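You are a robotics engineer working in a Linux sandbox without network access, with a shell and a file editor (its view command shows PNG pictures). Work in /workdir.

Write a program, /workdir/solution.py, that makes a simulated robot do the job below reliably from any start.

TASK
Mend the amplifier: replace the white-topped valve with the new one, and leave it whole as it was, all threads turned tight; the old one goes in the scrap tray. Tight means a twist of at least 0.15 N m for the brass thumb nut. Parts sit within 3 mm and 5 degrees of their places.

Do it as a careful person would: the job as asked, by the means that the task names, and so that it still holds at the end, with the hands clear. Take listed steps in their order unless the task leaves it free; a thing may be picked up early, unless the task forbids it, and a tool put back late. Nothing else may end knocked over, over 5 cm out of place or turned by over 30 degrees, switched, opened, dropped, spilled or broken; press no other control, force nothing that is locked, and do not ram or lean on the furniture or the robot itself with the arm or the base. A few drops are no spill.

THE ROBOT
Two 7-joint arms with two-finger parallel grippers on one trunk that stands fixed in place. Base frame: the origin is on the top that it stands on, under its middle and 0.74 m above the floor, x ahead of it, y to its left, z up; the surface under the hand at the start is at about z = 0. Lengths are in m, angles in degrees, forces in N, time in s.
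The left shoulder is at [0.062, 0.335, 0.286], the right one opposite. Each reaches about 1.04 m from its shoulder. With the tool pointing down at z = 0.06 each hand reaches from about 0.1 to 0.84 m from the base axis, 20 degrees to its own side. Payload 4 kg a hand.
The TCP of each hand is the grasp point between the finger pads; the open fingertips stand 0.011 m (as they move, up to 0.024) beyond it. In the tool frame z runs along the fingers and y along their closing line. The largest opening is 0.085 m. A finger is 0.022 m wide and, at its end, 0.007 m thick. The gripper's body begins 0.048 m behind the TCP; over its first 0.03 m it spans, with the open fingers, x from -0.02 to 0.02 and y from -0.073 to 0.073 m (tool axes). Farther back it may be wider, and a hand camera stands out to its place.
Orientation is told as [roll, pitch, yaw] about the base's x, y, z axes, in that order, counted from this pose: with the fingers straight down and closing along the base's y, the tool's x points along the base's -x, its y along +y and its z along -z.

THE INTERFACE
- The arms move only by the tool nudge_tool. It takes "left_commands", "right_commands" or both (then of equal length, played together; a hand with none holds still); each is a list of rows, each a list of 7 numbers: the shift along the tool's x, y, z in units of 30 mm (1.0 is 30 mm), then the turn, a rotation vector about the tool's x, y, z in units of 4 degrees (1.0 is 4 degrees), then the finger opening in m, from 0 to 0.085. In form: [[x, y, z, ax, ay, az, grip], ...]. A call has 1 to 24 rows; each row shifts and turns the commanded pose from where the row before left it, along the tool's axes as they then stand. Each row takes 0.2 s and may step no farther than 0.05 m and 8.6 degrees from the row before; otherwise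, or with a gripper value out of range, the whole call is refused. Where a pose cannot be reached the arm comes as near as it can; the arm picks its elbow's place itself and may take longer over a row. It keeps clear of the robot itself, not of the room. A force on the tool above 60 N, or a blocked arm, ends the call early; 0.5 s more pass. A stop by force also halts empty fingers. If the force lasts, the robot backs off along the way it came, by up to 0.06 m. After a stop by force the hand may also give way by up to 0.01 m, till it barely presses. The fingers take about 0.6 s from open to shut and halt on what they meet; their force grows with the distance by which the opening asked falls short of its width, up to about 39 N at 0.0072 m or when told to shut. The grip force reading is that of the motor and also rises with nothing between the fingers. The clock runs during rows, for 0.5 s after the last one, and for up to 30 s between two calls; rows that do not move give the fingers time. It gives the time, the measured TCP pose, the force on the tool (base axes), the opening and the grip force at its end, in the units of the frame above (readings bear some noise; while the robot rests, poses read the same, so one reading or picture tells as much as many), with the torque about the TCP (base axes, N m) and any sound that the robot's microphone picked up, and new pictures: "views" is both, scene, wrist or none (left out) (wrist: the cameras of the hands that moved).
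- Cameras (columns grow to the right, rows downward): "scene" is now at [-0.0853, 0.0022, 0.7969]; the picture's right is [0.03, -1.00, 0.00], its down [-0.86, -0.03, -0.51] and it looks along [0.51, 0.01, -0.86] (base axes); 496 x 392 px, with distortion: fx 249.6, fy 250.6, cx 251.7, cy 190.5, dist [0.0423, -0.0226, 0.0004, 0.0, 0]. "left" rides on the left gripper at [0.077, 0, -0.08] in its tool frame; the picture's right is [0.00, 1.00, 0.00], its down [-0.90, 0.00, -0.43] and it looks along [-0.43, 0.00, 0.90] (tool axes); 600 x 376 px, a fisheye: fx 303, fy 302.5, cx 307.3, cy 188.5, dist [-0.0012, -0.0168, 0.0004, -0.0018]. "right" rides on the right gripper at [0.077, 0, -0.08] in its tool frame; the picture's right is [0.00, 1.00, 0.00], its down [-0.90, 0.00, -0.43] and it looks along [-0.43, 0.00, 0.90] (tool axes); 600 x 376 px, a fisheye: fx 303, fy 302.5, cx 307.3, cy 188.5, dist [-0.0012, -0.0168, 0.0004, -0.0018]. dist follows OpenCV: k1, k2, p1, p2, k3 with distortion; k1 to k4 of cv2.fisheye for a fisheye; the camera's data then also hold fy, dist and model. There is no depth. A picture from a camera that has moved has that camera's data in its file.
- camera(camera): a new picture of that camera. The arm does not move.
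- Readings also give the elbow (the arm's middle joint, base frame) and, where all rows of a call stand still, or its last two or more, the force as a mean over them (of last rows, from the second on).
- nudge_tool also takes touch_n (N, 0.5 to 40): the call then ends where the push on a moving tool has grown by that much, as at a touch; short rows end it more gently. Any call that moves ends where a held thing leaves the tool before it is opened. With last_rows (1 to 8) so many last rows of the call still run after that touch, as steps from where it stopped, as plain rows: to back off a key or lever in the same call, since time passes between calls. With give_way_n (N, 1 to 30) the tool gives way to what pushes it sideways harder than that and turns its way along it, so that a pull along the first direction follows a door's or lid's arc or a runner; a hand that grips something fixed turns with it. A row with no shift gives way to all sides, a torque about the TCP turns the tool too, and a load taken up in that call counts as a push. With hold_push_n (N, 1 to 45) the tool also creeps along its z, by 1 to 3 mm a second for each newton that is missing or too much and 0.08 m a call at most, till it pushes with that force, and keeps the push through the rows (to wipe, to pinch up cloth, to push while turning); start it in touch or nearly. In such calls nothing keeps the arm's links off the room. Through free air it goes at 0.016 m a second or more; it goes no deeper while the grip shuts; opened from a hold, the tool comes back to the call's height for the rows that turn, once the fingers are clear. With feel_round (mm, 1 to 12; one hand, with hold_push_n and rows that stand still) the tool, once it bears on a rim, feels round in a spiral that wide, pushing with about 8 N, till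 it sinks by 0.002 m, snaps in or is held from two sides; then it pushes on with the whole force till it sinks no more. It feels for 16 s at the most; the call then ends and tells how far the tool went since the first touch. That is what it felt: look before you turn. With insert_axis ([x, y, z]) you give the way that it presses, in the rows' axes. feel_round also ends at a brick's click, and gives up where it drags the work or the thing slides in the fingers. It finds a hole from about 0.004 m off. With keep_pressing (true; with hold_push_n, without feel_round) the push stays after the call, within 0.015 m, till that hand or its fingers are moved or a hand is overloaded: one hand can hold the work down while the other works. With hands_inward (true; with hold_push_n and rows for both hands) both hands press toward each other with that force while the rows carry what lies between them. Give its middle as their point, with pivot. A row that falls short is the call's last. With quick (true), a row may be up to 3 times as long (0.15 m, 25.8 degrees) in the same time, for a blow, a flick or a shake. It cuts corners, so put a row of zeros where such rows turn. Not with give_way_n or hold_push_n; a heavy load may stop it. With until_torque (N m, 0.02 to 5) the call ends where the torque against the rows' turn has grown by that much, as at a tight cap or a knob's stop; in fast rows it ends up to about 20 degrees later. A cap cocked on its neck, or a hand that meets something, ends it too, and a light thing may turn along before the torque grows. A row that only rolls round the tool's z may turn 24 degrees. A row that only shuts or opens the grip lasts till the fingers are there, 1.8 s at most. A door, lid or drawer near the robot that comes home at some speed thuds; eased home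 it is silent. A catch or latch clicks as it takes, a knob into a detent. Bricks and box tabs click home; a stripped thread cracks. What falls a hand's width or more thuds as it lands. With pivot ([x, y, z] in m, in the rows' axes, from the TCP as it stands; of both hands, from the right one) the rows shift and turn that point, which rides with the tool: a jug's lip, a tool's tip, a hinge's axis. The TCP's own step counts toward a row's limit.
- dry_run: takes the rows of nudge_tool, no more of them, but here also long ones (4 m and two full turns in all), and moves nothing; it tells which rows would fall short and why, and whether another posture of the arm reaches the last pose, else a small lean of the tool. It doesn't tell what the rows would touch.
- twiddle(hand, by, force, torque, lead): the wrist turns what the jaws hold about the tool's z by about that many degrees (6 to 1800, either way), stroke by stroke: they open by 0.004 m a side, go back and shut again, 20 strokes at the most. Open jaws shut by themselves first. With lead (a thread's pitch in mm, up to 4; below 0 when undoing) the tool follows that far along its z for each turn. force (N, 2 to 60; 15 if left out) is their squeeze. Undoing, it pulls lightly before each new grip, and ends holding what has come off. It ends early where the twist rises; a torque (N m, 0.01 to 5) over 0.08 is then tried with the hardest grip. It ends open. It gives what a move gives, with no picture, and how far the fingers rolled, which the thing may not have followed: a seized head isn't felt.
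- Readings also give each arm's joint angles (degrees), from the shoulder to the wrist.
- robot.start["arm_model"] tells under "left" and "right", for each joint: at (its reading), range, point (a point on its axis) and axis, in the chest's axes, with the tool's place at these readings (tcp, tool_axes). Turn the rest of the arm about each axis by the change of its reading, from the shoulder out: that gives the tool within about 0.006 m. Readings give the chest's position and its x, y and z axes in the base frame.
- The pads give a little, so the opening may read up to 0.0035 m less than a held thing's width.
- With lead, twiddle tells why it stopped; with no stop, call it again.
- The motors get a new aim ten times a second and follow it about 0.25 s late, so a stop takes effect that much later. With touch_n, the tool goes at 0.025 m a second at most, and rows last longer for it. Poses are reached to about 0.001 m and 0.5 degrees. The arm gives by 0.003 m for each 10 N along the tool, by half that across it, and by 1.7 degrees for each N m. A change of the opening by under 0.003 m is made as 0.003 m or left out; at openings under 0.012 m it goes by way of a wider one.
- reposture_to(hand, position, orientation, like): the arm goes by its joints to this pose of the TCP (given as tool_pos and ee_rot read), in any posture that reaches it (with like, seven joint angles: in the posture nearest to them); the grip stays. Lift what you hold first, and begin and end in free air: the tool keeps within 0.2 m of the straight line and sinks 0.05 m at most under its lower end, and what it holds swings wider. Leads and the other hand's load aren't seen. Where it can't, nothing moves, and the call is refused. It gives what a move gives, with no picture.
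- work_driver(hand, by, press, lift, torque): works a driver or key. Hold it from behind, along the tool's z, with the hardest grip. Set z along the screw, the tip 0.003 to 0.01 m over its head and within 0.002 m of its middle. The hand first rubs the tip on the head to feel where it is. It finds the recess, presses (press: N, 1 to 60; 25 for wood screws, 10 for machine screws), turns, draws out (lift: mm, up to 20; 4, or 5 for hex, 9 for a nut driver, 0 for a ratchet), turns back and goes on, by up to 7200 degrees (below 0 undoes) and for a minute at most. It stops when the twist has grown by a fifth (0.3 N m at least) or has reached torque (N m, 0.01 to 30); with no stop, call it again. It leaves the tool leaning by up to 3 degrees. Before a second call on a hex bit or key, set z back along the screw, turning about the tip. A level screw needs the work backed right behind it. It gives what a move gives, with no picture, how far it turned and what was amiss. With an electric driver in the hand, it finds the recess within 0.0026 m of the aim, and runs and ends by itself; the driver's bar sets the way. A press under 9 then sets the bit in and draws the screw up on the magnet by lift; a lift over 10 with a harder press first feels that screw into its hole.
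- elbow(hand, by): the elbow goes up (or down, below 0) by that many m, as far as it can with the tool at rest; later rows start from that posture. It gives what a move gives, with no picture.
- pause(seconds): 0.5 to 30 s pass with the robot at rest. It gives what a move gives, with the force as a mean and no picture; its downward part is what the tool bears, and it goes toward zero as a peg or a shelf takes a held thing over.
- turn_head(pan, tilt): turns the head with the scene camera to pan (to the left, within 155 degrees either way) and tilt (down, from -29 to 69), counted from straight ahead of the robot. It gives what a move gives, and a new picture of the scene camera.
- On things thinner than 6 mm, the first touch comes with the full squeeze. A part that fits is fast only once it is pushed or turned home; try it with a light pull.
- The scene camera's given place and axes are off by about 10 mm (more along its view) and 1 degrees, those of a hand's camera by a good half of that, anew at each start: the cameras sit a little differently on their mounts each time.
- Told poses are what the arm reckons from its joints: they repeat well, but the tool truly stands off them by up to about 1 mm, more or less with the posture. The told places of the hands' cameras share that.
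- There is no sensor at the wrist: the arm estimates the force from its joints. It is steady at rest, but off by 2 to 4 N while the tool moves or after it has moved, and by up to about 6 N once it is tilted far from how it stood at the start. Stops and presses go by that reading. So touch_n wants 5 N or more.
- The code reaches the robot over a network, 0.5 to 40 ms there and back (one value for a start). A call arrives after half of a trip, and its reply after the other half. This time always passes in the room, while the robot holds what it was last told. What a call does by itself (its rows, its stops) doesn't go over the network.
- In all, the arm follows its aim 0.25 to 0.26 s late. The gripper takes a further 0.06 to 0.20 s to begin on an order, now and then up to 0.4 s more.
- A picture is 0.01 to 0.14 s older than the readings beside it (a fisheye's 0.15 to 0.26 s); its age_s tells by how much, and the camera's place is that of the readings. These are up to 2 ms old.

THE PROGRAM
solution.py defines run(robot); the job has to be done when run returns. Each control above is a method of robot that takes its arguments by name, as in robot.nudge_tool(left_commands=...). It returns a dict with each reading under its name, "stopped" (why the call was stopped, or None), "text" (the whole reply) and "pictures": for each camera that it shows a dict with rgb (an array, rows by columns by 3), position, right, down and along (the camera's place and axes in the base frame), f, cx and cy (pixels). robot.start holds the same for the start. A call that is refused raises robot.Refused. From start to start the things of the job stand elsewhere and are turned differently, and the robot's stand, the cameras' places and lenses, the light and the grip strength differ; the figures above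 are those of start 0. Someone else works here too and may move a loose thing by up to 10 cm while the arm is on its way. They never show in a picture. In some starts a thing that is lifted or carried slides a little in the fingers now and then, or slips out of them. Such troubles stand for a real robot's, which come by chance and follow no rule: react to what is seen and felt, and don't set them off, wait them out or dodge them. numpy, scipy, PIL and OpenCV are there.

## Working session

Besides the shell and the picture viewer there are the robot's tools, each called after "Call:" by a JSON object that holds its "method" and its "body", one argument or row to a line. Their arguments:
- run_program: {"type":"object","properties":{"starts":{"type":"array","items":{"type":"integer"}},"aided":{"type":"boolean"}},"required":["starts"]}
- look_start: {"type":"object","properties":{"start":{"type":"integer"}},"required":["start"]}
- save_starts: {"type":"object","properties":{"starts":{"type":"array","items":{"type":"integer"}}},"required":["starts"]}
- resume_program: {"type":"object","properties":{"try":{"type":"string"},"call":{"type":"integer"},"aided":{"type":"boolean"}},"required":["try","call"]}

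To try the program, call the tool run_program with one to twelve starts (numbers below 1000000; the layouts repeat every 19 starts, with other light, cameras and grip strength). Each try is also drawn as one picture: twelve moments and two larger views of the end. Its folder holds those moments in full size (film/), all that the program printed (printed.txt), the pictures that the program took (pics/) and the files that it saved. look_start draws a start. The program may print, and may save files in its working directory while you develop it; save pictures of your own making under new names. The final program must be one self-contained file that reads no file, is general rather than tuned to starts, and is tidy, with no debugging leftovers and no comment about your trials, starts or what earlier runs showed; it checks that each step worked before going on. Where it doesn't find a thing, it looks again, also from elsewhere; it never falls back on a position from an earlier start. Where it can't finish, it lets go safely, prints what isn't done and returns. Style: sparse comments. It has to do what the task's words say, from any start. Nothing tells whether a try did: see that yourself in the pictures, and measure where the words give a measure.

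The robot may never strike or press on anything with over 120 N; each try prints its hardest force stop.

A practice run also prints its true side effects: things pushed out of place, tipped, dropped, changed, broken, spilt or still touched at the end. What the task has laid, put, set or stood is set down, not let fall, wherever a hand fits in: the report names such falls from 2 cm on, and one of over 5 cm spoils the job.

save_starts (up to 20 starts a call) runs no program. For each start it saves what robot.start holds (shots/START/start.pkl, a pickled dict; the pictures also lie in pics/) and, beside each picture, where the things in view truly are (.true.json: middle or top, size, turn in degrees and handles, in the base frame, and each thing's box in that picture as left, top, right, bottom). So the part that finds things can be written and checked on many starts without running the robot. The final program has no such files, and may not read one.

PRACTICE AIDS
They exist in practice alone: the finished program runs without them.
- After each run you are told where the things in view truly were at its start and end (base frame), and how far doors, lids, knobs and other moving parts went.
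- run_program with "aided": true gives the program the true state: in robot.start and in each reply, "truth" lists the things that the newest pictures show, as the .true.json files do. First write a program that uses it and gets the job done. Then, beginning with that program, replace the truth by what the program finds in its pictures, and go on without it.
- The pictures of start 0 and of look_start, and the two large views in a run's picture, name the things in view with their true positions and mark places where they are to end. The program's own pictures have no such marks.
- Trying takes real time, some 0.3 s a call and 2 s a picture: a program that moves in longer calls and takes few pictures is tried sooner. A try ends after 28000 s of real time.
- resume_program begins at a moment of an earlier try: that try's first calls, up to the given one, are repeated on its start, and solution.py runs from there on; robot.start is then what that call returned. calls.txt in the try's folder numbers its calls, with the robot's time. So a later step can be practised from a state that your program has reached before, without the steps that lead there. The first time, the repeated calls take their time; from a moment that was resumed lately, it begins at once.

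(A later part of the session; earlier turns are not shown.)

```bash
cd /workdir && sed -n 520,860p dev/job.py
```

```text
            studs = np.vstack([thing.at(lattice(part, 0.01)) for thing in self.supports()[1:4] for part in thing.above(PLATE_TOP).bulk])
            arm.move(p + 0.09 * (cage.R[:, 2] if cage.R[2, 2] > 0.3 and clearance(studs, [cage]) < -0.008 else UP), step=0.008, within=0.02)
        raise Trouble('the cage could not be stood upright')

    def remove_cage(self):
        if 'cage' not in self.loose and not self.holder:
            arm = self.use(self.left)
            self.stand = self.free_spot(arm, (CAGE_WIDTH, CAGE_LENGTH), (1, -1), lambda spot: arm.plumb(spot + CAGE_GRIP * UP))
            views, cage = self.sight_amplifier(arm), self.seated_cage()
            require(is_seated(views, cage), 'the cage was not found on the amplifier')
            self.reach_for(arm, cage.at(CAGE_GRIP * UP), self.amp.R @ self.across(arm), CAGE_OPENING, 0.05, 'cage')
            arm.take('cage', cage, CAGE_WIDTH)
            arm.back_off(0.02, 0.005)
            arm.back_off(0.09, 0.012)
        self.stand_cage()

    def refit_cage(self):
        grasp, arm = self.stand_cage(), self.left
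        self.sight_amplifier(arm)
        for socket in SOCKETS:
            if self.link.unseated > 0:
                self.press_home(arm, socket)
        self.pick_up('cage', *grasp)
        arm.back_off(0.02, 0.005)
        arm.back_off(0.09, 0.012)
        p, R = self.amp.at([0, 0, CHASSIS_TOP + CAGE_GRIP]), self.amp.R @ self.across(arm)
        arm.cross(p + 0.11 * UP, R, 0.255, within=0.001)
        view = arm.look()
        note('amp still', borne_out([view], self.amp))
        require(borne_out([view], self.amp) > 0.1, 'the amplifier is not where it was')
        require(not arm.feel(p + 0.025 * UP, 0.005), 'the cage does not go over the valves')
        arm.arrive(p + 0.025 * UP, R, 0.0006)
        arm.feel(p - 0.006 * UP)
        if arm.p[2] > p[2] + 0.003:
            arm.wait(2, hold_push_n=10, feel_round=4)
            arm.feel(np.r_[arm.p[:2], p[2] - 0.006])
        require(arm.p[2] < p[2] + 0.01, 'the cage does not sit down')
        self.loose['cage'] = arm.carried
        arm.open(CAGE_OPENING)
        arm.back_off(0.06)
        require(is_seated(self.sight_amplifier(arm), self.seated_cage()), 'the cage is not in its place')
        del self.loose['cage']

    # ---- passing a valve between the hands

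    def meeting(self, top):
        """The valve where the hands pass it, its x axis toward the hand that has its base."""
        toward_top = np.sign(top.chain.shoulder[1]) * Y
        R = axes(UP + 0.36 * toward_top, -toward_top)
        return new_valve(VALVE_MEETING - BASE_GRIP * R[:, 2], R)

    def glass_grasp(self, top, wrist):
        valve = self.meeting(top)
        p = valve.at([0, 0, GLASS_GRIP])
        return p, top.rolled(p, axes(-valve.R[:, 2], X), wrist)

    def inspect(self, top):
        """Shows the valve in the top hand to the other hand's camera from four sides; tells if its key was seen."""
        viewer, held = self.other(top), top.load.thing
        side = 1 if top.q[6] > 0 else -1
        top.cross(*self.glass_grasp(top, 135 * side), 0.26)
        p, R = base_grasp(self.meeting(top))
        viewer.open(PASSING_OPENING)
        viewer.cross(p - 0.05 * R[:, 2], R, min(0.26, viewer.aim_p[2]))
        camera, views = Camera(viewer.camera.gain, np.repeat([0.0007, 0.004], 3)), []
        for wrist in side * np.array(ALL_ROUND):
            if views:
                top.travel(*self.glass_grasp(top, wrist))
            views.append(viewer.look().seen_from(top.p, top.R, camera))
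        held.solids, held.free = [RAISED_BASE, SPIGOT], [0, 1, 2, 3, 4]
        support = fit(views, [held], (20, 12, 6, 3, 2.5), camera)
        key = line_angle(views, held, KEY_STRIPE, 45)
        note('held', held.p, held.R[:, 2], held.yaw, key, list(support.values()), top.carried.middle)
        require(support[RAISED_BASE] > 60, 'the valve in the hand was not seen well')
        if key is not None:
            held.R = held.R @ rot(UP, key)
        return key is not None

    def pass_down(self, top):
        receiver, valve = self.other(top), top.carried
        valve = new_valve(valve.p, axes(valve.R[:, 2], self.meeting(top).R[:, 0]))
        p, R = base_grasp(valve)
        receiver.move(p - 0.04 * R[:, 2], R, within=0.001)
        require(not receiver.feel(p, 0.005), 'the hands met')
        receiver.take(top.load.name, valve, BASE_WIDTH)
        top.open(PASSING_OPENING)
        top.back_off(0.015)

    def pass_up(self, giver, turn):
        """The top hand takes the valve by its glass, with its x axis as near to turn's as the valve allows."""
        top, valve = self.other(giver), giver.carried
        p, R = valve.at([0, 0, GLASS_GRIP]), axes(-valve.R[:, 2], turn[:, 0])
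        top.travel(p + (top.aim_p - p) @ R[:, 2] * R[:, 2], R, 0.001)
        require(not top.feel(p, 0.005), 'the hands met')
        top.take(giver.load.name, valve, GLASS_WIDTH)
        giver.open(PASSING_OPENING)
        giver.back_off(0.05)

    def hold_level(self):
        """Passes a valve that hangs by its top to the other hand; returns the hand that holds it from the side."""
        top = self.holder
        if by_top(top.load):
            self.inspect(top)
            self.pass_down(top)
            top.back_off(0.045)
        return self.use(self.holder)

    def lying_grasp(self, name, valve, arms):
        """The best way for one of the arms to take the lying valve: by its base, ready to be passed on, or else anyhow."""
        options = []
        for base, along, way in ((0, BASE_GRIP, -1), (4, BASE_GRIP, 1), (4.5, 0.053, -1), (4.5, 0.053, 1)):
            straight = axes(-axes(valve.R[:, 2], UP)[:, 0], way * valve.R[:, 2])
            width, pitches = BASE_WIDTH if along == BASE_GRIP else GLASS_WIDTH, range(-30, 31 if base else 19, 6)
            for roll, pitch, depth in itertools.product(range(-30, 31, 6), pitches, (0.013, 0.016, 0.019)):
                R = straight @ rot(X, roll) @ rot(Y, pitch)
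                cost = base + (abs(roll) + 0.7 * abs(pitch)) / 30 + 100 * (depth - GRIP_DEPTH)
                options.append((cost, valve.at(along * UP) - depth * R[:, 2], R, width, VALVE_OPENING))
        return self.best_pose(name, arms, options)[0]

    def take_lying_valve(self, name):
        valve = before = self.search(self.scout(), name)
        grasp = self.lying_grasp(name, valve, self.link.arms)
        require(grasp, f'no way was found to take the {name}')
        arm, p, R, width, _ = grasp
        self.use(arm).open(VALVE_OPENING)
        arm.cross(p - 0.07 * R[:, 2], arm.leaned(p - 0.07 * R[:, 2], R), within=0.01)
        if not self.over_chassis(before.middle):
            valve = self.spot(name, [arm.look()], before.middle)
            note('valve', valve and (valve.middle, heading(valve.R[:, 2])))
            self.loose[name] = valve or before
            grasp = valve and apart(valve.p, before.p) < 0.03 and self.lying_grasp(name, valve, [arm])
            require(grasp and angle_between(grasp[2], arm.R) < 60, f'the {name} is not where it was')
            p, R, width = grasp[1:4]
        arm.move(p - 0.04 * R[:, 2], R, within=0.001)
        require(not arm.feel(p, 0.004), f'the fingers met something beside the {name}')
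        arm.take(name, new_valve(valve.p, axes(valve.R[:, 2], -R[:, 2])), width)
        del self.loose[name]
        arm.back_off(0.04, 0.012)

    # ---- the valves

    def seat(self, socket):
        return new_valve(self.amp.at(socket + VALVE_SEAT * UP), self.amp.R @ rot(UP, 180))

    def stands(self, views, socket):
        """Whether a valve stands in the socket: it then hides the red chassis behind it."""
        behind = see_through(views, self.seat(socket).at(lathe((0.06, 0.008), (0.07, 0.008))))
        note('red behind', behind)
        return behind < 0.08

    def take_valve(self, name, views):
        """Draws it from the socket if the left hand's views show it there, or else picks it up where it lies."""
        if not views or not self.stands(views, self.socket):
            return self.take_lying_valve(name)
        arm, valve = self.left, self.seat(self.socket)
        self.reach_for(arm, valve.at([0, 0, GLASS_GRIP]), self.amp.R @ self.across(arm), VALVE_OPENING, 0.07, name)
        arm.take(name, valve, GLASS_WIDTH)
        self.loose.pop(name, None)
        arm.back_off(0.02, 0.003)
        arm.back_off(0.11)

    def take_old_valve(self):
        views = self.sight_amplifier(self.use(self.left))
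        if self.socket is None:
            sockets = sorted(SOCKETS, key=lambda s: top_level(views, self.seat(s)))
            plain, white = (top_level(views, self.seat(socket)) for socket in sockets)
            note('domes', plain, white, sockets[1])
            require(white > 1.5 * plain, 'neither valve has a white top')
            self.socket = sockets[1]
        self.take_valve('old valve', views)

    def scrap_old_valve(self):
        if 'old valve' in self.loose:
            arm = self.scout()
            tray = self.search(arm, 'tray')
            if holds_valve(arm.look(), tray):
                del self.loose['old valve']
                return
        if not self.holder:
            self.take_old_valve()
        arm = self.hold_level()
        tray = self.search(arm, 'tray')
        place = self.lying_place(arm, tray.at([0, 0, TRAY_FLOOR + BASE_WIDTH / 2]), tray.R[:, 1])
        require(arm.ease(*arm.placing(place)) > 0, 'the tray is out of reach')
        require(self.touch_down(arm, *arm.placing(place), 0.24), 'something is in the way of the old valve')
        require(still_there(arm.look(), tray, 0.012), 'the tray is not where it was')
        self.let_lie(arm, BASE_WIDTH + 0.008)
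        arm.back_off(0.02)
        require(holds_valve(arm.look(), tray), 'the old valve does not lie in the tray')
        del self.loose['old valve']

    def present(self, giver):
        top = self.other(giver)
        giver.cross(*giver.placing(self.meeting(top)), 0.24)
        p, R = self.glass_grasp(top, 135)
        top.open(PASSING_OPENING)
        top.cross(p - 0.05 * R[:, 2], R, 0.3)
        self.pass_up(giver, R)

    def line_up_key(self, top):
        """Takes the valve anew till its key will face the socket's with the fingers clear of the stud."""
        wanted = heading(self.across(top).T @ -X)
        for _ in range(5):
            off = wrap(top.load.thing.yaw - wanted) if self.inspect(top) else 50
            note('off', off)
            if abs(off) < 25 and top.load.thing.R[2, 2] < -0.99:
                self.other(top).back_off(0.07, 0.03)
                return
            p, R = self.glass_grasp(top, -off / 2 * top.chain.roll_sign)
            top.travel(p, R)
            self.pass_down(top)
            self.pass_up(self.other(top), R @ rot(UP, off))
        raise Trouble('the key of the new valve could not be lined up')

    def insert(self, arm):
        self.sight_amplifier(arm)
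        p, R = arm.placing(self.seat(self.socket))
        arm.cross(p + 0.115 * UP, R, within=0.001)
        self.tried_socket = True
        require(not arm.feel(p + 0.025 * UP, 0.005), 'the new valve met something above the socket')
        arm.arrive(p + 0.025 * UP, R, 0.0006)
        unseated = self.link.unseated
        arm.feel(p - 0.004 * UP, 0.0015, 6)
        if arm.p[2] > p[2] + 0.0085:
            arm.wait(2, hold_push_n=8, feel_round=4)
        require(arm.p[2] < p[2] + 0.0085, 'the pins do not go into the socket')
        for force in (25, 32):
            if self.link.unseated >= unseated or force == 25:
                arm.wait(10, hold_push_n=force)
        require(self.link.unseated < unseated, 'the new valve does not snap home')
        arm.open(VALVE_OPENING)
        arm.back_off(0.07)

    def key_error(self, arm):
        """By how much the seated valve's stripe misses the mark of its socket, as seen from the front."""
        valve = self.seat(self.socket)
        p = valve.at([0.06, 0, 0.17 - VALVE_SEAT])
        arm.cross(p, arm.leaned(p, self.amp.R @ DOWN), 0.2, within=0.01)
        views = [arm.look()]
        stripe, mark = line_angle(views, valve, KEY_STRIPE, 25), line_angle(views, valve, SOCKET_MARK, 25)
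        note('key error', stripe, mark)
        require(stripe is not None and abs(stripe) < 25, 'the stripe of the new valve is not at the front')
        return stripe - (1.18 * mark if mark is not None and abs(mark) < 10 else 0)

    def press_home(self, arm, socket, turn=0.0):
        p, R = self.seat(socket).at([0, 0, GLASS_GRIP]), self.amp.R @ self.across(arm)
        self.reach_for(arm, p, rot(UP, turn / 2) @ R, VALVE_OPENING, 0.05, 'valve')
        arm.shut(GLASS_WIDTH)
        arm.line(p, rot(UP, -turn / 2) @ R)
        arm.wait(8, hold_push_n=22)
        arm.open(VALVE_OPENING)
        arm.back_off(0.07)

    def square_new_valve(self):
        """The socket leaves the key some play: the valve is turned within it till the marks are in line."""
        arm = self.scout()
        for _ in range(3):
            error = self.key_error(arm)
            if abs(error) < 2.5:
                return
            self.press_home(arm, self.socket, error)
        raise Trouble('the new valve does not stay in line with its mark')

    def fit_new_valve(self):
        for _ in range(2):
            if self.holder and not by_top(self.holder.load):
                self.put_aside(self.holder)
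            if not self.holder:
                self.take_valve('new valve', self.tried_socket and self.sight_amplifier(self.use(self.left)))
            if by_base(self.holder.load):
                self.present(self.holder)
        require(by_top(self.holder.load), 'the new valve could not be taken by its base')
        self.line_up_key(self.holder)
        self.insert(self.use(self.holder))

    # ---- getting out of trouble

    def recover(self):
        """Frees both hands from whatever they are at, keeping hold of what comes along."""
        for arm in self.link.arms:
            arm.sync()
            if arm.load and not arm.holding:
                self.loose[arm.load.name], arm.load = arm.carried, None
        for arm in sorted(self.link.arms, key=lambda arm: arm.holding):
            if arm.parked or arm.holding and not arm.feel(arm.aim_p - 0.03 * arm.aim_R[:, 2], 0.003, 12):
                continue
            if arm.grip == 0 and arm.gap > 0.005:
                arm.open(min(arm.gap + 0.012, WIDE))
            arm.line(arm.aim_p - 0.05 * arm.aim_R[:, 2], step=0.015)
            arm.open(max(arm.grip, VALVE_OPENING))

    def attempt(self, step):
        for tried in range(ATTEMPTS):
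            try:
                if tried:
                    self.recover()
                step()
                return True
            except (Trouble, ValueError, cv2.error) as trouble:
                print(f'{step.__name__}: {trouble}')
                note('TROUBLE', trouble)
        return False

    def let_go(self):
        self.recover()
        if self.holder:
            self.put_aside(self.holder)
        for arm in self.link.arms:
            arm.park()

    def lower_and_let_go(self):
        self.recover()
        arm = self.holder
        if arm:
            arm.feel(np.r_[arm.p[:2], 0], 0.005)
            arm.open(arm.gap + 0.012)
            arm.back_off(0.06)

    def withdraw(self):
        self.scout().rise(0.3)


def run(robot):
    job = Job(robot)
    steps = [job.survey, job.remove_nut, job.remove_cage, job.scrap_old_valve, job.fit_new_valve, job.square_new_valve,
             job.refit_cage, job.refit_nut, job.withdraw]
    while steps and job.attempt(steps[0]):
        steps.pop(0)
    if steps:
        if not job.attempt(job.let_go):
            job.attempt(job.lower_and_let_go)
        print('Not done:', ', '.join(step.__name__.replace('_', ' ') for step in steps))
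    else:
        print('Done.')
```

```bash
cd /workdir && cat dev/arm.py dev/wrap.py dev/build.sh dev/mk.sh dev/lg.sh
```

```text
# ---------------------------------------------------------------- arms

DOWN = np.diag([-1.0, 1.0, -1.0])
WIDE = 0.085
HAND_LENGTH, UPPER_ARM, FOREARM = 0.3095, 0.4208, 0.3143
READY, PARKED = [50, -3, 0, 108, 0, 75], [20, -28, 0, 48, 0, 105]

Load = namedtuple('Load', 'name thing width')


class Trouble(Exception):
    pass


def require(condition, complaint):
    if not condition:
        raise Trouble(complaint)


def turn_between(A, B):
    return Rot.from_matrix(A.T @ B).as_rotvec(degrees=True)


def angle_between(A, B):
    return np.linalg.norm(turn_between(A, B))


class Chain:
    def __init__(self, model, origin, chest_axes):
        chest = np.array(chest_axes).T
        self.at, self.limit = np.array(model['at']), np.array(model['range'])
        self.point = np.array(model['point']) @ chest.T + origin
        self.axis = unit(np.array(model['axis']) @ chest.T)
        self.tcp, self.tool = chest @ model['tcp'] + origin, chest @ np.array(model['tool_axes']).T
        self.shoulder = self.point[1]
        self.roll_sign = np.sign(self.axis[6] @ self.tool[:, 2])

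    def forward(self, q):
        R, t, points, directions = np.eye(3), np.zeros(3), [], []
        turns = Rot.from_rotvec(self.axis * np.radians(q - self.at)[:, None]).as_matrix()
        for p, a, T in zip(self.point, self.axis, turns):
            points.append(R @ p + t)
            directions.append(R @ a)
            R, t = R @ T, t + R @ (p - T @ p)
        return R @ self.tcp + t, R @ self.tool, np.array(points), np.array(directions)

    def posture(self, p, R):
        """The elbow-up joint angles nearest to the pose, and their ease: below 0 out of reach, 1 well within it."""
        w = p - HAND_LENGTH * R[:, 2] - self.shoulder
        span = np.linalg.norm(w)
        d = np.clip(span, 0.26, 0.722)
        lean = np.arccos(w[2] / span) - np.arccos((UPPER_ARM**2 + d * d - FOREARM**2) / (2 * UPPER_ARM * d))
        bend = np.pi - np.arccos((UPPER_ARM**2 + FOREARM**2 - d * d) / (2 * UPPER_ARM * FOREARM))
        q = np.array([heading(w) * np.sign(self.axis[0, 2]), np.degrees(lean), 0, np.degrees(bend), 0, 0, 0])
        _, straight, _, a = self.forward(q)
        B = np.column_stack([a[4], a[5], np.cross(a[4], a[5])])
        q[4:] = Rot.from_matrix(B.T @ R @ straight.T @ B).as_euler('XYX', degrees=True) * [1, 1, np.sign(a[4] @ a[6])]
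        return q, min(1, (0.722 - span) / 0.04, (span - 0.26) / 0.04, (150 - abs(q[4])) / 30,
                      (q[5] - 8) / 15, (113 - q[5]) / 15, (168 - abs(q[6])) / 35)


class Link:
    def __init__(self, robot):
        self.robot, self.state = robot, dict(robot.start)
        self.unseated = 0
        self.arms = Arm(self, 'left'), Arm(self, 'right')
        self.posts = [Post(np.zeros(3), 0.04)] + [Post(arm.chain.point[0], 0.06) for arm in self.arms]

    def away(self, p):
        """The place nearest to p where a hand can turn freely beside the robot's posts."""
        for post in self.posts:
            p = p + unit((p - post.p) * [1, 1, 0]) * max(0.11 - post.distance(p[None])[0], 0)
        return p

    def call(self, name, **arguments):
        try:
            reply = getattr(self.robot, name)(**arguments)
        except self.robot.Refused as refusal:
            raise Trouble(f'{name} was refused: {refusal}') from None
        self.state.update(reply)
        heard = ' '.join(line for line in reply['text'].splitlines() if line.startswith('heard'))
        self.unseated += heard.count('pop') - heard.count('snap')
        for arm in self.arms:
            if arm.load and not arm.holding:
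                raise Trouble(f'the {arm.load.name} slipped out of the {arm.side} hand')
        return reply


class Arm:
    def __init__(self, link, side):
        start = link.state
        self.link, self.side, self.camera = link, side, Camera()
        self.chain = Chain(start['arm_model'][side], np.array(start['chest position']), start['chest axes'])
        self.grip, self.load = WIDE, None
        self.sync()

    def read(self, name):
        return np.array(self.link.state[f'{self.side}_{name}'])

    @property
    def p(self):
        return self.read('tool_pos')

    @property
    def R(self):
        return Rot.from_euler('xyz', self.read('ee_rot'), degrees=True).as_matrix() @ DOWN

    @property
    def q(self):
        return self.read('joint angles')

    @property
    def gap(self):
        return float(self.read('finger_gap'))

    @property
    def parked(self):
        return self.p[2] > 0.6

    @property
    def holding(self):
        return self.load is not None and self.gap > self.load.width - 0.008

    @property
    def carried(self):
        return self.load.thing.carried(self.p, self.R)

    def placing(self, place):
        """The hand's pose with its load at that place."""
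        R = place.R @ self.load.thing.R.T
        return place.p - R @ self.load.thing.p, R

    def sync(self):
        self.aim_p, self.aim_R = self.p, self.R

    def ease(self, p, R):
        return self.chain.posture(p, R)[1]

    def rolled(self, p, R, wrist):
        """R rolled about the fingers so that the last joint stands at this angle."""
        return R @ rot(UP, (wrist - self.chain.posture(p, R)[0][6]) * self.chain.roll_sign)

    def leaned(self, p, R):
        """R leaned toward or away from the shoulder by as little as brings p within reach."""
        across = unit(np.cross(p - self.chain.shoulder, UP))
        options = [rot(across, sign * deg) @ R for deg in range(0, 45, 4) for sign in (1, -1)]
        return next((T for T in options if self.ease(p, T) > 0.2), R)

    def plumb(self, p, wrist=0.0):
        return p, self.rolled(p, DOWN, wrist)

    def upright(self, p, wrist=0.0):
        return self.rolled(p, self.leaned(p, self.rolled(p, DOWN, 0.0)), wrist)

    def follow(self, poses, **options):
        """Runs the tool through the poses; returns why it stopped, or None."""
        for first in range(0, len(poses), 24):
            rows = []
            for p, R in poses[first:first + 24]:
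                step = np.r_[self.aim_R.T @ (p - self.aim_p) / 0.03, turn_between(self.aim_R, R) / 4, self.grip]
                rows.append(step.tolist())
                self.aim_p, self.aim_R = p, R
            stopped = self.link.call('nudge_tool', **{f'{self.side}_commands': rows}, **options)['stopped']
            if stopped or 'hold_push_n' in options:
                self.sync()
            if stopped:
                return stopped
        return None

    def line(self, p, R=None, step=0.04, **options):
        turn = turn_between(self.aim_R, self.aim_R if R is None else R)
        n = int(max(np.linalg.norm(p - self.aim_p) / step, np.linalg.norm(turn) / 8.4)) + 1
        shares = np.arange(1, n + 1) / n
        return self.follow([(self.aim_p + s * (p - self.aim_p), self.aim_R @ rot(turn, s)) for s in shares], **options)

    def arrive(self, p, R, within):
        for _ in range(3):
            if np.linalg.norm(self.p - p) < within and angle_between(self.R, R) < 600 * within:
                return
            self.sync()
            if self.line(p, R):
                break
        if np.linalg.norm(self.p - p) > within + 0.002 or angle_between(self.R, R) > 600 * within + 1:
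            self.sync()
            raise Trouble(f'the {self.side} hand did not get where it was sent')

    def retreat(self, start, stopped):
        """If a move through free air was stopped, goes back some way toward its start."""
        if stopped:
            self.line(self.aim_p + np.clip(start - self.aim_p, -0.05, 0.05), step=0.01)
            raise Trouble(stopped)

    def move(self, p, R=None, step=0.04, within=0.003):
        R = self.aim_R if R is None else R
        self.retreat(self.aim_p, self.line(p, R, step))
        self.arrive(p, R, within)

    def path(self, p, R):
        """Poses along the straight line to p, turning the way that the wrist joints allow."""
        start, goal = self.chain.posture(self.aim_p, self.aim_R)[0], self.chain.posture(p, R)[0]
        start[4:] = self.q[4:] + wrap(start[4:] - self.q[4:])
        turns = [self.chain.forward(q)[1] for q in np.linspace(start, goal, 21)]
        fastest = 20 * max(angle_between(A, B) for A, B in zip(turns, turns[1:]))
        n = int(max(np.linalg.norm(p - self.aim_p) / 0.04, fastest / 7.8)) + 1
        places, postures = np.linspace(self.aim_p, p, n + 1)[1:], np.linspace(start, goal, n + 1)[1:]
        return [(at, self.chain.forward(q)[1]) for at, q in zip(places, postures)]

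    def travel(self, p, R, within=0.003):
        self.retreat(self.aim_p, self.follow(self.path(p, R)))
        self.arrive(p, R, within)

    def swing(self, joints, wrist):
        """Goes by the joints into the posture."""
        q = np.r_[joints, np.clip(wrist, -150, 150)]
        p, R = self.chain.forward(q)[:2]
        angles = Rot.from_matrix(R @ DOWN).as_euler('xyz', degrees=True)
        stopped = self.link.call('reposture_to', hand=self.side, position=p.tolist(), orientation=angles.tolist(),
                                 like=q.tolist())['stopped']
        self.sync()
        require(not stopped, stopped)

    def rise(self, z):
        """Goes up to no less than z, and out from beside a post."""
        above = np.r_[self.aim_p[:2], max(z, self.aim_p[2])]
        for p in (above, self.link.away(above)):
            if np.linalg.norm(p - self.aim_p) > 0.004:
                self.move(p, self.leaned(p, self.aim_R), step=0.025, within=0.015)

    def cross(self, p, R, z=0.21, within=0.003):
        """Goes up, over at no less than z, and down to the pose."""
        above = np.r_[p[:2], max(z, p[2])]
        clear = self.link.away(above)
        goal = self.chain.posture(clear + 0.04 * UP, self.leaned(clear + 0.04 * UP, R))[0]
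        if self.parked:
            self.swing(READY, self.q[6] + np.clip(goal[6] - self.q[6], -60, 60))
        self.rise(z)
        twisted = abs(self.q[2]) > 60 and all(arm is self or arm.parked for arm in self.link.arms)
        if twisted or min(self.ease(*pose) for pose in self.path(clear, self.leaned(clear, R))) < 0:
            self.rise(z + 0.04)
            try:
                self.swing(goal[:6], goal[6])
            except Trouble:
                self.rise(0.3)
                self.swing(READY, self.q[6])
        for stage, onward in ((clear, above), (above, p)):
            if np.linalg.norm(stage - onward) > 0.001:
                self.travel(stage, self.leaned(stage, R), within=0.02)
        self.travel(p, R, within)

    def park(self):
        if not self.parked:
            self.rise(0.26)
            self.swing(READY, self.q[6])
            self.swing(PARKED, self.q[6])

    def wait(self, rows=1, **options):
        return self.follow([(self.aim_p, self.aim_R)] * rows, **options)

    def spin(self, deg, advance=0.0, step=11.7, **options):
        n = int(abs(deg) / step) + 1
        p, R = self.aim_p, self.aim_R
        return self.follow([(p + s * advance * R[:, 2], R @ rot(UP, s * deg)) for s in np.arange(1, n + 1) / n], **options)

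    def feel(self, p, step=0.002, force=7):
        """Goes toward p till something is touched, and tells whether it was."""
        for attempt in range(5):
            before = self.p
            if not self.line(p, step=step, touch_n=force):
                return False
            if attempt and np.linalg.norm(self.p - before) < 0.0015:
                break
        return True

    def open(self, gap):
        self.load = None
        if self.grip != gap:
            self.grip = gap
            self.wait()

    def shut(self, width):
        self.grip = 0.0
        self.wait()
        require(abs(self.gap - width) < 0.002, f'the {self.side} hand shut to {self.gap:.4f} m instead of {width} m')

    def take(self, name, thing, width):
        """Shuts on the thing, which the jaws centre and square up between them."""
        self.shut(width)
        held = thing.relative(self.p, self.R)
        middle = held.middle * [1, 0, 1]
        held.R = axes(held.R[:, 2] * (X + UP if abs(held.R[1, 2]) < 0.6 else Y), held.R[:, 0])
        held.p += middle - held.middle
        self.load = Load(name, held, width)

    def back_off(self, by, step=0.015):
        self.move(self.aim_p - by * self.aim_R[:, 2], step=step, within=0.01)

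    def picture(self):
        self.link.call('pause', seconds=0.5)
        return View(self.link.call('camera', camera=self.side)['pictures'][self.side], self.camera)

    def look(self):
        view = self.picture()
        view.hide_hand(self.p, self.R, self.gap)
        return view.without([self.carried]) if self.load else view


# ======== dev wrapper
import pickle as _pk, sys as _sys, os as _os, time as _time, traceback as _tb
np.set_printoptions(precision=4, suppress=True, linewidth=200)
_log = open('log.txt', 'w', buffering=1)
def note(*a): print(*a, file=_log)
_F = lambda v, k=1, d=1: '[' + ','.join(f'{x * k:.{d}f}' for x in v) + ']'
class _Rec:
    def __init__(s, robot, replay=None, upto=0):
        s.robot, s.Refused, s.n, s.seen = robot, robot.Refused, 0, {}
        s.tape = []
        if replay:
            with open(replay, 'rb') as f:
                try:
                    while len(s.tape) <= upto: s.tape.append(_pk.load(f))
                except EOFError: pass
        s.start = s.tape[0] if s.tape else robot.start
        s.out = open('tape.pkl', 'wb'); _pk.dump(s.start, s.out)
        s.truth(s.start)
    def truth(s, r):
        for t in r.get('truth') or []:
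            if 'centre' not in t or 'leaflet' in t['name']: continue
            name = t['name']
            if name == 'valve' and 'good' in s.seen and np.linalg.norm(np.subtract(t['centre'], s.seen['good'][0])) < 0.012: name = 'good'
            elif name == 'valve' and 'good' not in s.seen and t['centre'][2] > 0.08: name = 'good'
            v = (t['centre'], t['yaw'], t['tilt'])
            if s.seen.get(name) != v: note('        T', name, _F(v[0], 1000, 0), v[1], v[2])
            s.seen[name] = v
    def __getattr__(s, name):
        def call(**kw):
            if name != 'dry_run': s.n += 1
            if s.n < len(s.tape) and name != 'dry_run':
                old, _, r = s.tape[s.n]
                if old != name: raise SystemExit(f'replay: call {s.n} is {name}, tape has {old}')
            else:
                r = getattr(s.robot, name)(**kw)
            if name == 'dry_run': return r
            _pk.dump((name, kw, r), s.out); s.out.flush()
            side = kw.get('hand') or kw.get('camera') or ('left' if 'left_commands' in kw else 'right')
            f = _sys._getframe(1); path = []
            while f:
                if f.f_code.co_name not in ('call', 'follow', 'line', 'run', '_run', '<module>', '<lambda>', 'attempt') and f.f_code.co_filename == call.__code__.co_filename: path.append(f.f_code.co_name)
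                f = f.f_back
            opts = {k: (_F(v, 1, 0) if k == 'like' else v) for k, v in kw.items() if 'commands' not in k and k not in ('hand', 'camera', 'position', 'orientation')}
            rows = len(kw.get(side + '_commands', []))
            line = f'{s.n} {r.get("clock", "")} {".".join(path[::-1][-4:])} {side[0].upper()}{rows or ""} {opts or ""}'
            if name != 'camera' and side + '_tool_pos' in r:
                g = lambda k: r[side + '_' + k]
                extra = [x for x in r['text'].split('\n') if not x.startswith(('left_', 'right_', 'chest', 'head', 'clock', 'hardest')) and 'joints allow' not in x]
                line += f' {_F(g("tool_pos"), 1000)} {_F(g("ee_rot"))} F{_F(g("ft_force"))} g{g("finger_gap") * 1000:.1f} q{_F(g("joint angles"), 1, 0)} ' + ' | '.join(extra)
            note(line); s.truth(r)
            return r
        return call
_run = run
def run(robot):
    rec = _Rec(robot, *globals().get('REPLAY', ()))
    try: globals().get('experiment', _run)(rec)
    except Exception:
        note(_tb.format_exc()); print(_tb.format_exc()[-300:])
    note('cpu', _time.process_time())
def restored(robot, name):
    d = _pk.load(open(f'/workdir/dev/snaps/{name}.pkl', 'rb')); job = Job(robot)
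    def thing(kind, pose):
        t = {'nut': lambda: new_nut(pose[0]), 'cage': lambda: new_cage(pose[0], 0), 'tray': lambda: new_tray(pose[0], 0), 'board': lambda: new_board(pose[0], 0),
             'amp': lambda: new_amplifier(pose[0], 0)}.get(kind, lambda: new_valve(*pose))()
        t.p, t.R = pose[0].copy(), pose[1].copy()
        return t
    job.board, job.amp = thing('board', d['board']), thing('amp', d['amp'])
    job.__dict__.update(d['plain']); job.loose = {k: thing(k, v) for k, v in d['loose'].items()}
    if job.socket is not None: job.socket = min(SOCKETS, key=lambda s: np.linalg.norm(s - job.socket))
    for arm, (mount, gain, load) in zip(job.link.arms, d['arms']):
        arm.camera.mount, arm.camera.gain, arm.grip = mount, gain, 0.0 if load else round(arm.gap, 3)
        arm.load = load and Load(load[0], thing(load[0], load[1]), load[2])
    return job
def next_case():
    q = open('/workdir/dev/cases.txt').read().split('\n'); open('/workdir/dev/cases.txt', 'w').write('\n'.join(q[1:]))
    print('case', q[0]); return eval(q[0])
#!/bin/bash
# builds the logged program and keeps a copy under the next run's number
cd /workdir; dev/mk.sh dev/see.py dev/arm.py dev/job.py "$@" dev/wrap.py
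n=$(ls runs | sed 's/_.*//' | sort -n | tail -1); n=$(printf %03d $((10#$n+1)))
cp solution.py dev/hist/$n.py; python -m pyflakes solution.py 2>/dev/null; python -c "compile(open('solution.py').read(),'s','exec')" && echo built $n
#!/bin/bash
cd /workdir; cat "$@" > solution.py
#!/bin/bash
# lg.sh run [from to] : notes only, or the calls from..to
f=/workdir/runs/$1/log.txt
if [ -z "$2" ]; then awk '/^[0-9]+ /{n=$1; if ($0 ~ /heard|left the tool|above 60|blocked/) print substr($0,1,60) " ..." substr($0,length($0)-60); next} /^        T/{next} {print "[" n "] " $0}' $f | cut -c1-200
else awk -v a=$2 -v b=$3 '/^[0-9]+ /{n=$1} n>=a && n<=b' $f | sed -e 's/the force on the tool changed by as much as was.*/TOUCH/' -e 's/ q\[[^]]*\]//' | cut -c1-${4:-210}; fi
```

```bash
cd /workdir && cat dev/see.py | head -400
```

```text
import copy
import functools
import itertools
from collections import namedtuple

import cv2
import numpy as np
from scipy.spatial.transform import Rotation as Rot

X, Y, UP = np.eye(3)
RANDOM = np.random.default_rng(0)


# ---------------------------------------------------------------- geometry

def unit(v):
    return v / np.linalg.norm(v, axis=-1, keepdims=True)


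def rot(axis, deg):
    return Rot.from_rotvec(np.asarray(axis, float) * np.radians(deg)).as_matrix()


def wrap(deg, period=360.0):
    return (deg + period / 2) % period - period / 2


def apart(a, b):
    return np.linalg.norm((a - b)[:2])


def heading(v):
    return np.degrees(np.arctan2(v[1], v[0]))


def axes(z, x):
    """The rotation with the given z axis whose x axis is nearest to x."""
    z = unit(np.asarray(z, float))
    y = unit(np.cross(z, x))
    return np.column_stack([np.cross(y, z), y, z])


def box(xs, ys, zs):
    return np.array([[x, y, z] for x in xs for y in ys for z in zs])


def lathe(*rings):
    a = np.linspace(0, 2 * np.pi, 36, endpoint=False)
    return np.vstack([np.column_stack([r * np.cos(a), r * np.sin(a), np.full_like(a, h)]) for h, r in rings])


def lattice(corners, step):
    low, high = corners.min(0), corners.max(0)
    return box(*(np.linspace(a, b, int(np.ceil((b - a) / step)) + 1) for a, b in zip(low, high)))


def finger_boxes(gap):
    half = gap / 2
    tip = 0.011 + 0.013 * np.sqrt(min(1.0, max(0.085 - gap, 0.0) / 0.053))
    spans = ((0.011, 0.008, tip, tip - 0.012), (0.011, 0.015, tip - 0.012, tip - 0.04), (0.02, 0.014, tip - 0.04, -0.06),
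             (0.014, 0.031, tip - 0.04, tip - 0.06), (0.014, min(0.042, 0.073 - half), tip - 0.06, -0.06))
    return [box((-w, w), (s * half, s * (half + t)), (a, b)) for s in (-1, 1) for w, t, a, b in spans]


PALM = box((-0.02, 0.02), (-0.06, 0.06), (-0.048, -0.078))


# ---------------------------------------------------------------- colours

def ramp(x, zero, one):
    return np.clip((x - zero) / (one - zero), 0, 1)


def light(c):
    return c.mean(-1)


def ratio(c, a, b):
    return np.log((c[..., a] + 8) / (c[..., b] + 8))


def is_board(c):
    return ramp(ratio(c, 2, 0), 0.0, 0.12) * ramp(light(c), 190, 160)


def is_wood(c):
    return ramp(ratio(c, 1, 2), 0.14, 0.22) * ramp(light(c), 45, 65)


def is_red(c):
    return ramp(ratio(c, 0, 1), 0.22, 0.35) * ramp(ratio(c, 1, 2), 0.3, 0.2)


def is_brass(c):
    glare = ramp(c[..., :2].min(-1), 240, 250)
    return np.maximum(ramp(ratio(c, 1, 2), 0.38, 0.52) * ramp(c[..., 0], 25, 45), glare)


def is_brass_or_white(c):
    return np.maximum(is_brass(c), ramp(light(c), 200, 220))


def is_part(c):
    return (1 - is_board(c)) * (1 - is_wood(c)) * (1 - is_red(c))


def is_ground(c):
    return 1 - is_part(c)


def is_dark(c):
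    return is_part(c) * ramp(light(c), 110, 80)


def is_grey(c):
    return is_part(c) * ramp(light(c), 150, 125)


def is_lit(c):
    return ramp(light(c), 60, 80)


def is_anything(c):
    return np.ones(c.shape[:-1])


# ---------------------------------------------------------------- pictures

def sample(image, uv):
    flat = np.ascontiguousarray(uv.reshape(-1, 2), np.float32)
    n = len(flat)
    out = cv2.remap(image, np.resize(flat, (n // 1000 + 1, 1000, 2)), None, cv2.INTER_LINEAR)
    return out.reshape(-1, *image.shape[2:])[:n].reshape(*uv.shape[:-1], *image.shape[2:])


class Camera:
    """What is learnt of a camera: its offset from the told pose, and its colour balance."""

    def __init__(self, gain=np.ones(3, np.float32), spread=0.006):
        self.mount, self.gain, self.spread = np.zeros(6), gain, spread


class View:
    def __init__(self, picture, camera):
        self.camera, self.raw = camera, picture['rgb'].astype(np.float32)
        self.told_R = np.column_stack([picture[k] for k in ('right', 'down', 'along')])
        self.told_t = np.array(picture['position'])
        self.f = np.array([picture['f'], picture.get('fy', picture['f'])])
        self.c = np.array([picture['cx'], picture['cy']])
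        self.dist, self.fisheye = np.array(picture['dist']), picture.get('model') == 'fisheye'
        rows, columns = np.indices(self.raw.shape[:2])
        lens = np.hypot(columns - self.c[0], rows - self.c[1]) < self.f[0] * (1.05 if self.fisheye else 2.0)
        self.open = cv2.erode(lens.astype(np.uint8), np.ones((5, 5)), borderValue=0)

    @property
    def t(self):
        return self.told_t + self.told_R @ self.camera.mount[:3]

    @property
    def R(self):
        return self.told_R @ Rot.from_rotvec(self.camera.mount[3:]).as_matrix()

    def project(self, points):
        q = (points - self.t) @ self.R
        r = np.maximum(np.hypot(q[..., 0], q[..., 1]), 1e-9)
        angle, k = np.arctan2(r, q[..., 2]), self.dist
        if self.fisheye:
            a = np.minimum(angle, 1.4) ** 2
            bent = angle * (1 + a * (k[0] + a * (k[1] + a * (k[2] + a * k[3]))))
        else:
            slope = np.tan(np.minimum(angle, 1.2))
            a = np.minimum(slope, 1.3) ** 2
            bent = slope * (1 + a * (k[0] + a * (k[1] + a * k[4])))
        return q[..., :2] * (bent / r)[..., None] * self.f + self.c

    def colour(self, uv):
        raw = sample(self.raw, uv)
        return raw * np.maximum(self.camera.gain, ramp(raw[..., 1:2], 200, 248))

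    def shows(self, uv):
        return sample(self.open, uv) > 0

    def hide(self, points):
        ahead = points[unit(points - self.t) @ self.R[:, 2] > 0.15]
        if len(ahead):
            hull = cv2.convexHull(np.round(self.project(ahead)).astype(np.int32))
            cv2.fillConvexPoly(self.open, hull, 0)
            cv2.polylines(self.open, [hull], True, 0, 5)

    def seen_from(self, p, R, camera):
        """The same picture told in the frame (p, R), with another camera's unknowns."""
        view = copy.copy(self)
        view.told_t, view.told_R, view.camera = (self.t - p) @ R, R.T @ self.R, camera
        return view

    def without(self, things):
        view = copy.copy(self)
        view.open = self.open.copy()
        for thing in things:
            for part in thing.bulk:
                view.hide(thing.at(lattice(part, 0.025)))
        return view

    def hide_hand(self, p, R, gap):
        for part in finger_boxes(gap) + [PALM]:
            self.hide(p + lattice(part, 0.015) @ R.T)


def plan(views, likeness, centre, radius, cell):
    """Points of the level plane round centre, how like this the views show each, and whether any shows it."""
    s = np.arange(-radius, radius + cell / 2, cell)
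    grid = centre + np.stack(np.meshgrid(s, s, [0.0], indexing='ij'), -1)[:, :, 0]
    uvs = [(view, view.project(grid)) for view in views]
    shown = sum(view.shows(uv) for view, uv in uvs)
    like = sum(likeness(view.colour(uv)) * view.shows(uv) for view, uv in uvs) / np.maximum(shown, 1)
    return grid, like.astype(np.float32), (shown > 0).astype(np.float32)


def locate(views, likeness, centre, radius, core, size, cell=0.002, step=10):
    """The best place and yaw for an oblong that is like this over its core and unlike it beyond its size."""
    reach = np.hypot(*size) / 2 + 0.012
    grid, like, shown = plan(views, likeness, centre, radius + reach, cell)
    near = np.linalg.norm(grid - centre, axis=-1) <= radius
    s = np.arange(-int(reach / cell), int(reach / cell) + 1) * cell
    best = -1.0, centre, 0.0
    for yaw in np.arange(-90, 90, step):
        uv = np.abs(np.stack(np.meshgrid(s, s, indexing='ij'), -1) @ rot(UP, yaw)[:2, :2])
        inner = np.all(uv <= np.array(core) / 2, -1)
        ring = np.all(uv <= np.array(size) / 2 + 0.012, -1) & np.any(uv > np.array(size) / 2, -1)
        inside, outside = (cv2.filter2D(like, -1, k / k.sum()) / np.maximum(cv2.filter2D(shown, -1, k / k.sum()), least)
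                           for k, least in ((inner, 0.75), (ring, 0.3)))
        score = near * (inside - outside)
        at = np.unravel_index(np.argmax(score), score.shape)
        if score[at] > best[0]:
            best = score[at], grid[at], yaw
    return best


# ---------------------------------------------------------------- outline fitting

def plain_tone(c):
    return c @ np.array([[1 / 3, 1, 0.5], [1 / 3, 0, -1], [1 / 3, -1, 0.5]], np.float32)


def shadeless_tone(c):
    return np.stack([light(c), 80 * ratio(c, 0, 2)], -1)


def brass_tone(c):
    return np.stack([light(c), 60 * ratio(c, 1, 2)], -1)


class Solid:
    """A convex shape, with the tests for the colours just inside and just outside its outline."""

    def __init__(self, vertices, inner, outer, spacing, contrast=15, tone=plain_tone):
        self.vertices, self.spacing = vertices, spacing
        self.inner, self.outer, self.contrast, self.tone = inner, outer, contrast, tone

    def outline(self, eye):
        q = self.vertices - eye
        flat = q @ axes(q.mean(0), [0.6, 0.7, 0.01])
        flat = flat[:, :2] / np.maximum(flat[:, 2:], 1e-3)
        ring = self.vertices[cv2.convexHull(1000 * flat.astype(np.float32), returnPoints=False)[:, 0]]
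        steps = np.roll(ring, -1, 0) - ring
        ends = np.cumsum(np.linalg.norm(steps, axis=1))
        s = np.arange(self.spacing / 2, ends[-1], self.spacing)
        i = np.searchsorted(ends, s)
        along = unit(steps[i])
        return ring[i] + steps[i] - along * (ends[i] - s)[:, None], along


class Thing:
    """A pose, with solids to see it by, boxes to keep clear of, and the ways in which a fit may move it."""

    def __init__(self, solids, p, R, free=(0, 1, 5), bulk=()):
        self.solids, self.p, self.R, self.free, self.bulk = solids, np.array(p, float), R, list(free), bulk

    def at(self, local):
        return self.p + np.asarray(local) @ self.R.T

    def carried(self, p, R):
        return Thing(self.solids, p + R @ self.p, R @ self.R, self.free, self.bulk)

    def relative(self, p, R):
        return self.carried(-p @ R, R.T)

    def above(self, z):
        """What of an upright thing is higher than z."""
        cut = [-np.inf, -np.inf, z - self.p[2]]
        return Thing([], self.p, self.R, bulk=[np.maximum(part, cut) for part in self.bulk if part[:, 2].max() > cut[2]])

    def distance(self, points):
        local = (points - self.p) @ self.R
        out = np.array([np.maximum(b.min(0) - local, local - b.max(0)) for b in self.bulk])
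        return (np.linalg.norm(np.maximum(out, 0), axis=-1) + np.minimum(out.max(-1), 0)).min(0)

    @property
    def middle(self):
        return self.at(self.bulk[0].mean(0))

    @property
    def yaw(self):
        return heading(self.R[:, 0])


class Post(Thing):
    """An upright part of the robot, from whose axis a hand has to keep that far."""

    def __init__(self, foot, keep_off):
        super().__init__([], np.r_[foot[:2], 0], np.eye(3), bulk=[box((-0.042, 0.042), (-0.042, 0.042), (0, 0.34))])
        self.keep_off = keep_off

    def distance(self, points):
        return np.linalg.norm((points - self.p)[:, :2], axis=1) - self.keep_off


SCALE = np.array([0.001] * 3 + [0.01] * 3)
CLOSE = 0.06


def edges(view, thing, solid, reach):
    """Outline points of the solid, with the picture's edges within reach of them and the normals there."""
    local, along = solid.outline((view.t - thing.p) @ thing.R)
    uv = view.project(thing.at(local))
    tangent = unit(view.project(thing.at(local + 1e-4 * along)) - uv)
    normal = tangent[:, ::-1] * [1, -1]
    s = np.arange(-reach - 3, reach + 3.1, 0.5)
    strip = uv[:, None] + normal[:, None] * s[:, None]
    c = sum(view.colour(strip + k * tangent[:, None]) for k in (-1, 0, 1)) / 3
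    tone = solid.tone(c)
    step = np.linalg.norm(tone[:, 3:-7] + tone[:, 4:-6] - tone[:, 6:-4] - tone[:, 7:-3], axis=-1) / 2
    a, b, d = step[:, :-2], step[:, 1:-1], step[:, 2:]
    fitting = (solid.inner(c[:, 1:-11]) > 0.5) & (solid.outer(c[:, 11:-1]) > 0.5) & view.shows(strip[:, 6:-6])
    strength = b * fitting * (b >= a) * (b >= d)
    best = np.arange(len(uv)), np.argmax(strength, 1)
    shift = s[6 + best[1]] + 0.25 * (d - a)[best] / np.maximum((2 * b - a - d)[best], 1e-3)
    ok = strength[best] > solid.contrast
    return local[ok], (uv + normal * shift[:, None])[ok], normal[ok]


def fit(views, things, reaches=(8, 4, 2.5, 2.5), camera=None):
    """Moves the things, and the camera if given, onto the edges; returns how many edge points bear out each solid."""
    def misses(step):
        rest = step
        for t, (p, R) in zip(things, poses):
            d = np.zeros(6)
            d[t.free], rest = rest[:len(t.free)] * SCALE[t.free], rest[len(t.free):]
            t.p, t.R = p + d[:3], Rot.from_rotvec(d[3:]).as_matrix() @ R
        if camera:
            camera.mount = mount + rest * SCALE
        gaps = [np.sum((v.project(t.at(local)) - found) * normal, 1) for v, t, _, local, found, normal in marks]
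        return np.concatenate(gaps + ([camera.mount / camera.spread] if camera else []))

    count = sum(len(t.free) for t in things) + 6 * bool(camera)
    for reach in reaches:
        marks = [(v, t, s, *edges(v, t, s, reach)) for v in views for t in things for s in t.solids]
        poses, mount = [(t.p, t.R) for t in things], camera and camera.mount
        n = sum(len(mark[3]) for mark in marks)
        miss, step = misses(np.zeros(count)), np.zeros(count)
        slopes = np.column_stack([(misses(0.01 * e) - miss) / 0.01 for e in np.eye(count)])
        weight = np.full(len(miss), 0.2)
        for width in np.geomspace(reach, reach / 5, 8):
            weight[:n] = 1 / (1 + ((miss + slopes @ step)[:n] / width) ** 2)
            weighed = slopes.T * weight
            step = -np.linalg.solve(weighed @ slopes + 0.05 * np.eye(count), weighed @ miss)
        near = iter(np.abs(misses(step)) < 1)
    support = {s: 0 for t in things for s in t.solids}
    for _, _, solid, local, _, _ in marks:
        support[solid] += sum(int(next(near)) for _ in local)
    return support


def borne_out(views, thing):
    """The share of the thing's outline, as far as it is in view, that lies on edges of the pictures."""
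    found = shown = 0
    for view in views:
        outline = np.vstack([solid.outline((view.t - thing.p) @ thing.R)[0] for solid in thing.solids])
        shown += max(view.shows(view.project(thing.at(outline))).sum(), len(outline) / 3)
        found += sum(len(edges(view, thing, solid, 1.5)[0]) for solid in thing.solids)
    return found / shown


def best_borne_out(views, options, near, least):
    """The likeliest of the options, or None; less is asked of one far from where the cameras looked."""
    best = max(options, key=lambda thing: borne_out(views, thing), default=None)
    note('best', best and np.r_[best.middle, best.yaw], np.array(sorted(round(borne_out(views, o), 2) for o in options)[::-1][:27:3]))
    return best if best and borne_out(views, best) > least * (1 if apart(best.middle, near) < CLOSE else 0.6) else None


def fits_round(views, guesses, spread):
    """Fits begun at each guess and on all sides of it."""
    shifts = box((0, -spread, spread), (0, -spread, spread), (0,))
    options = [guess.carried(shift, np.eye(3)) for guess in guesses if guess for shift in shifts]
    for thing in options:
        fit(views, [thing], (8, 5, 3, 2.5))
    return options


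# ---------------------------------------------------------------- the things of the job
```

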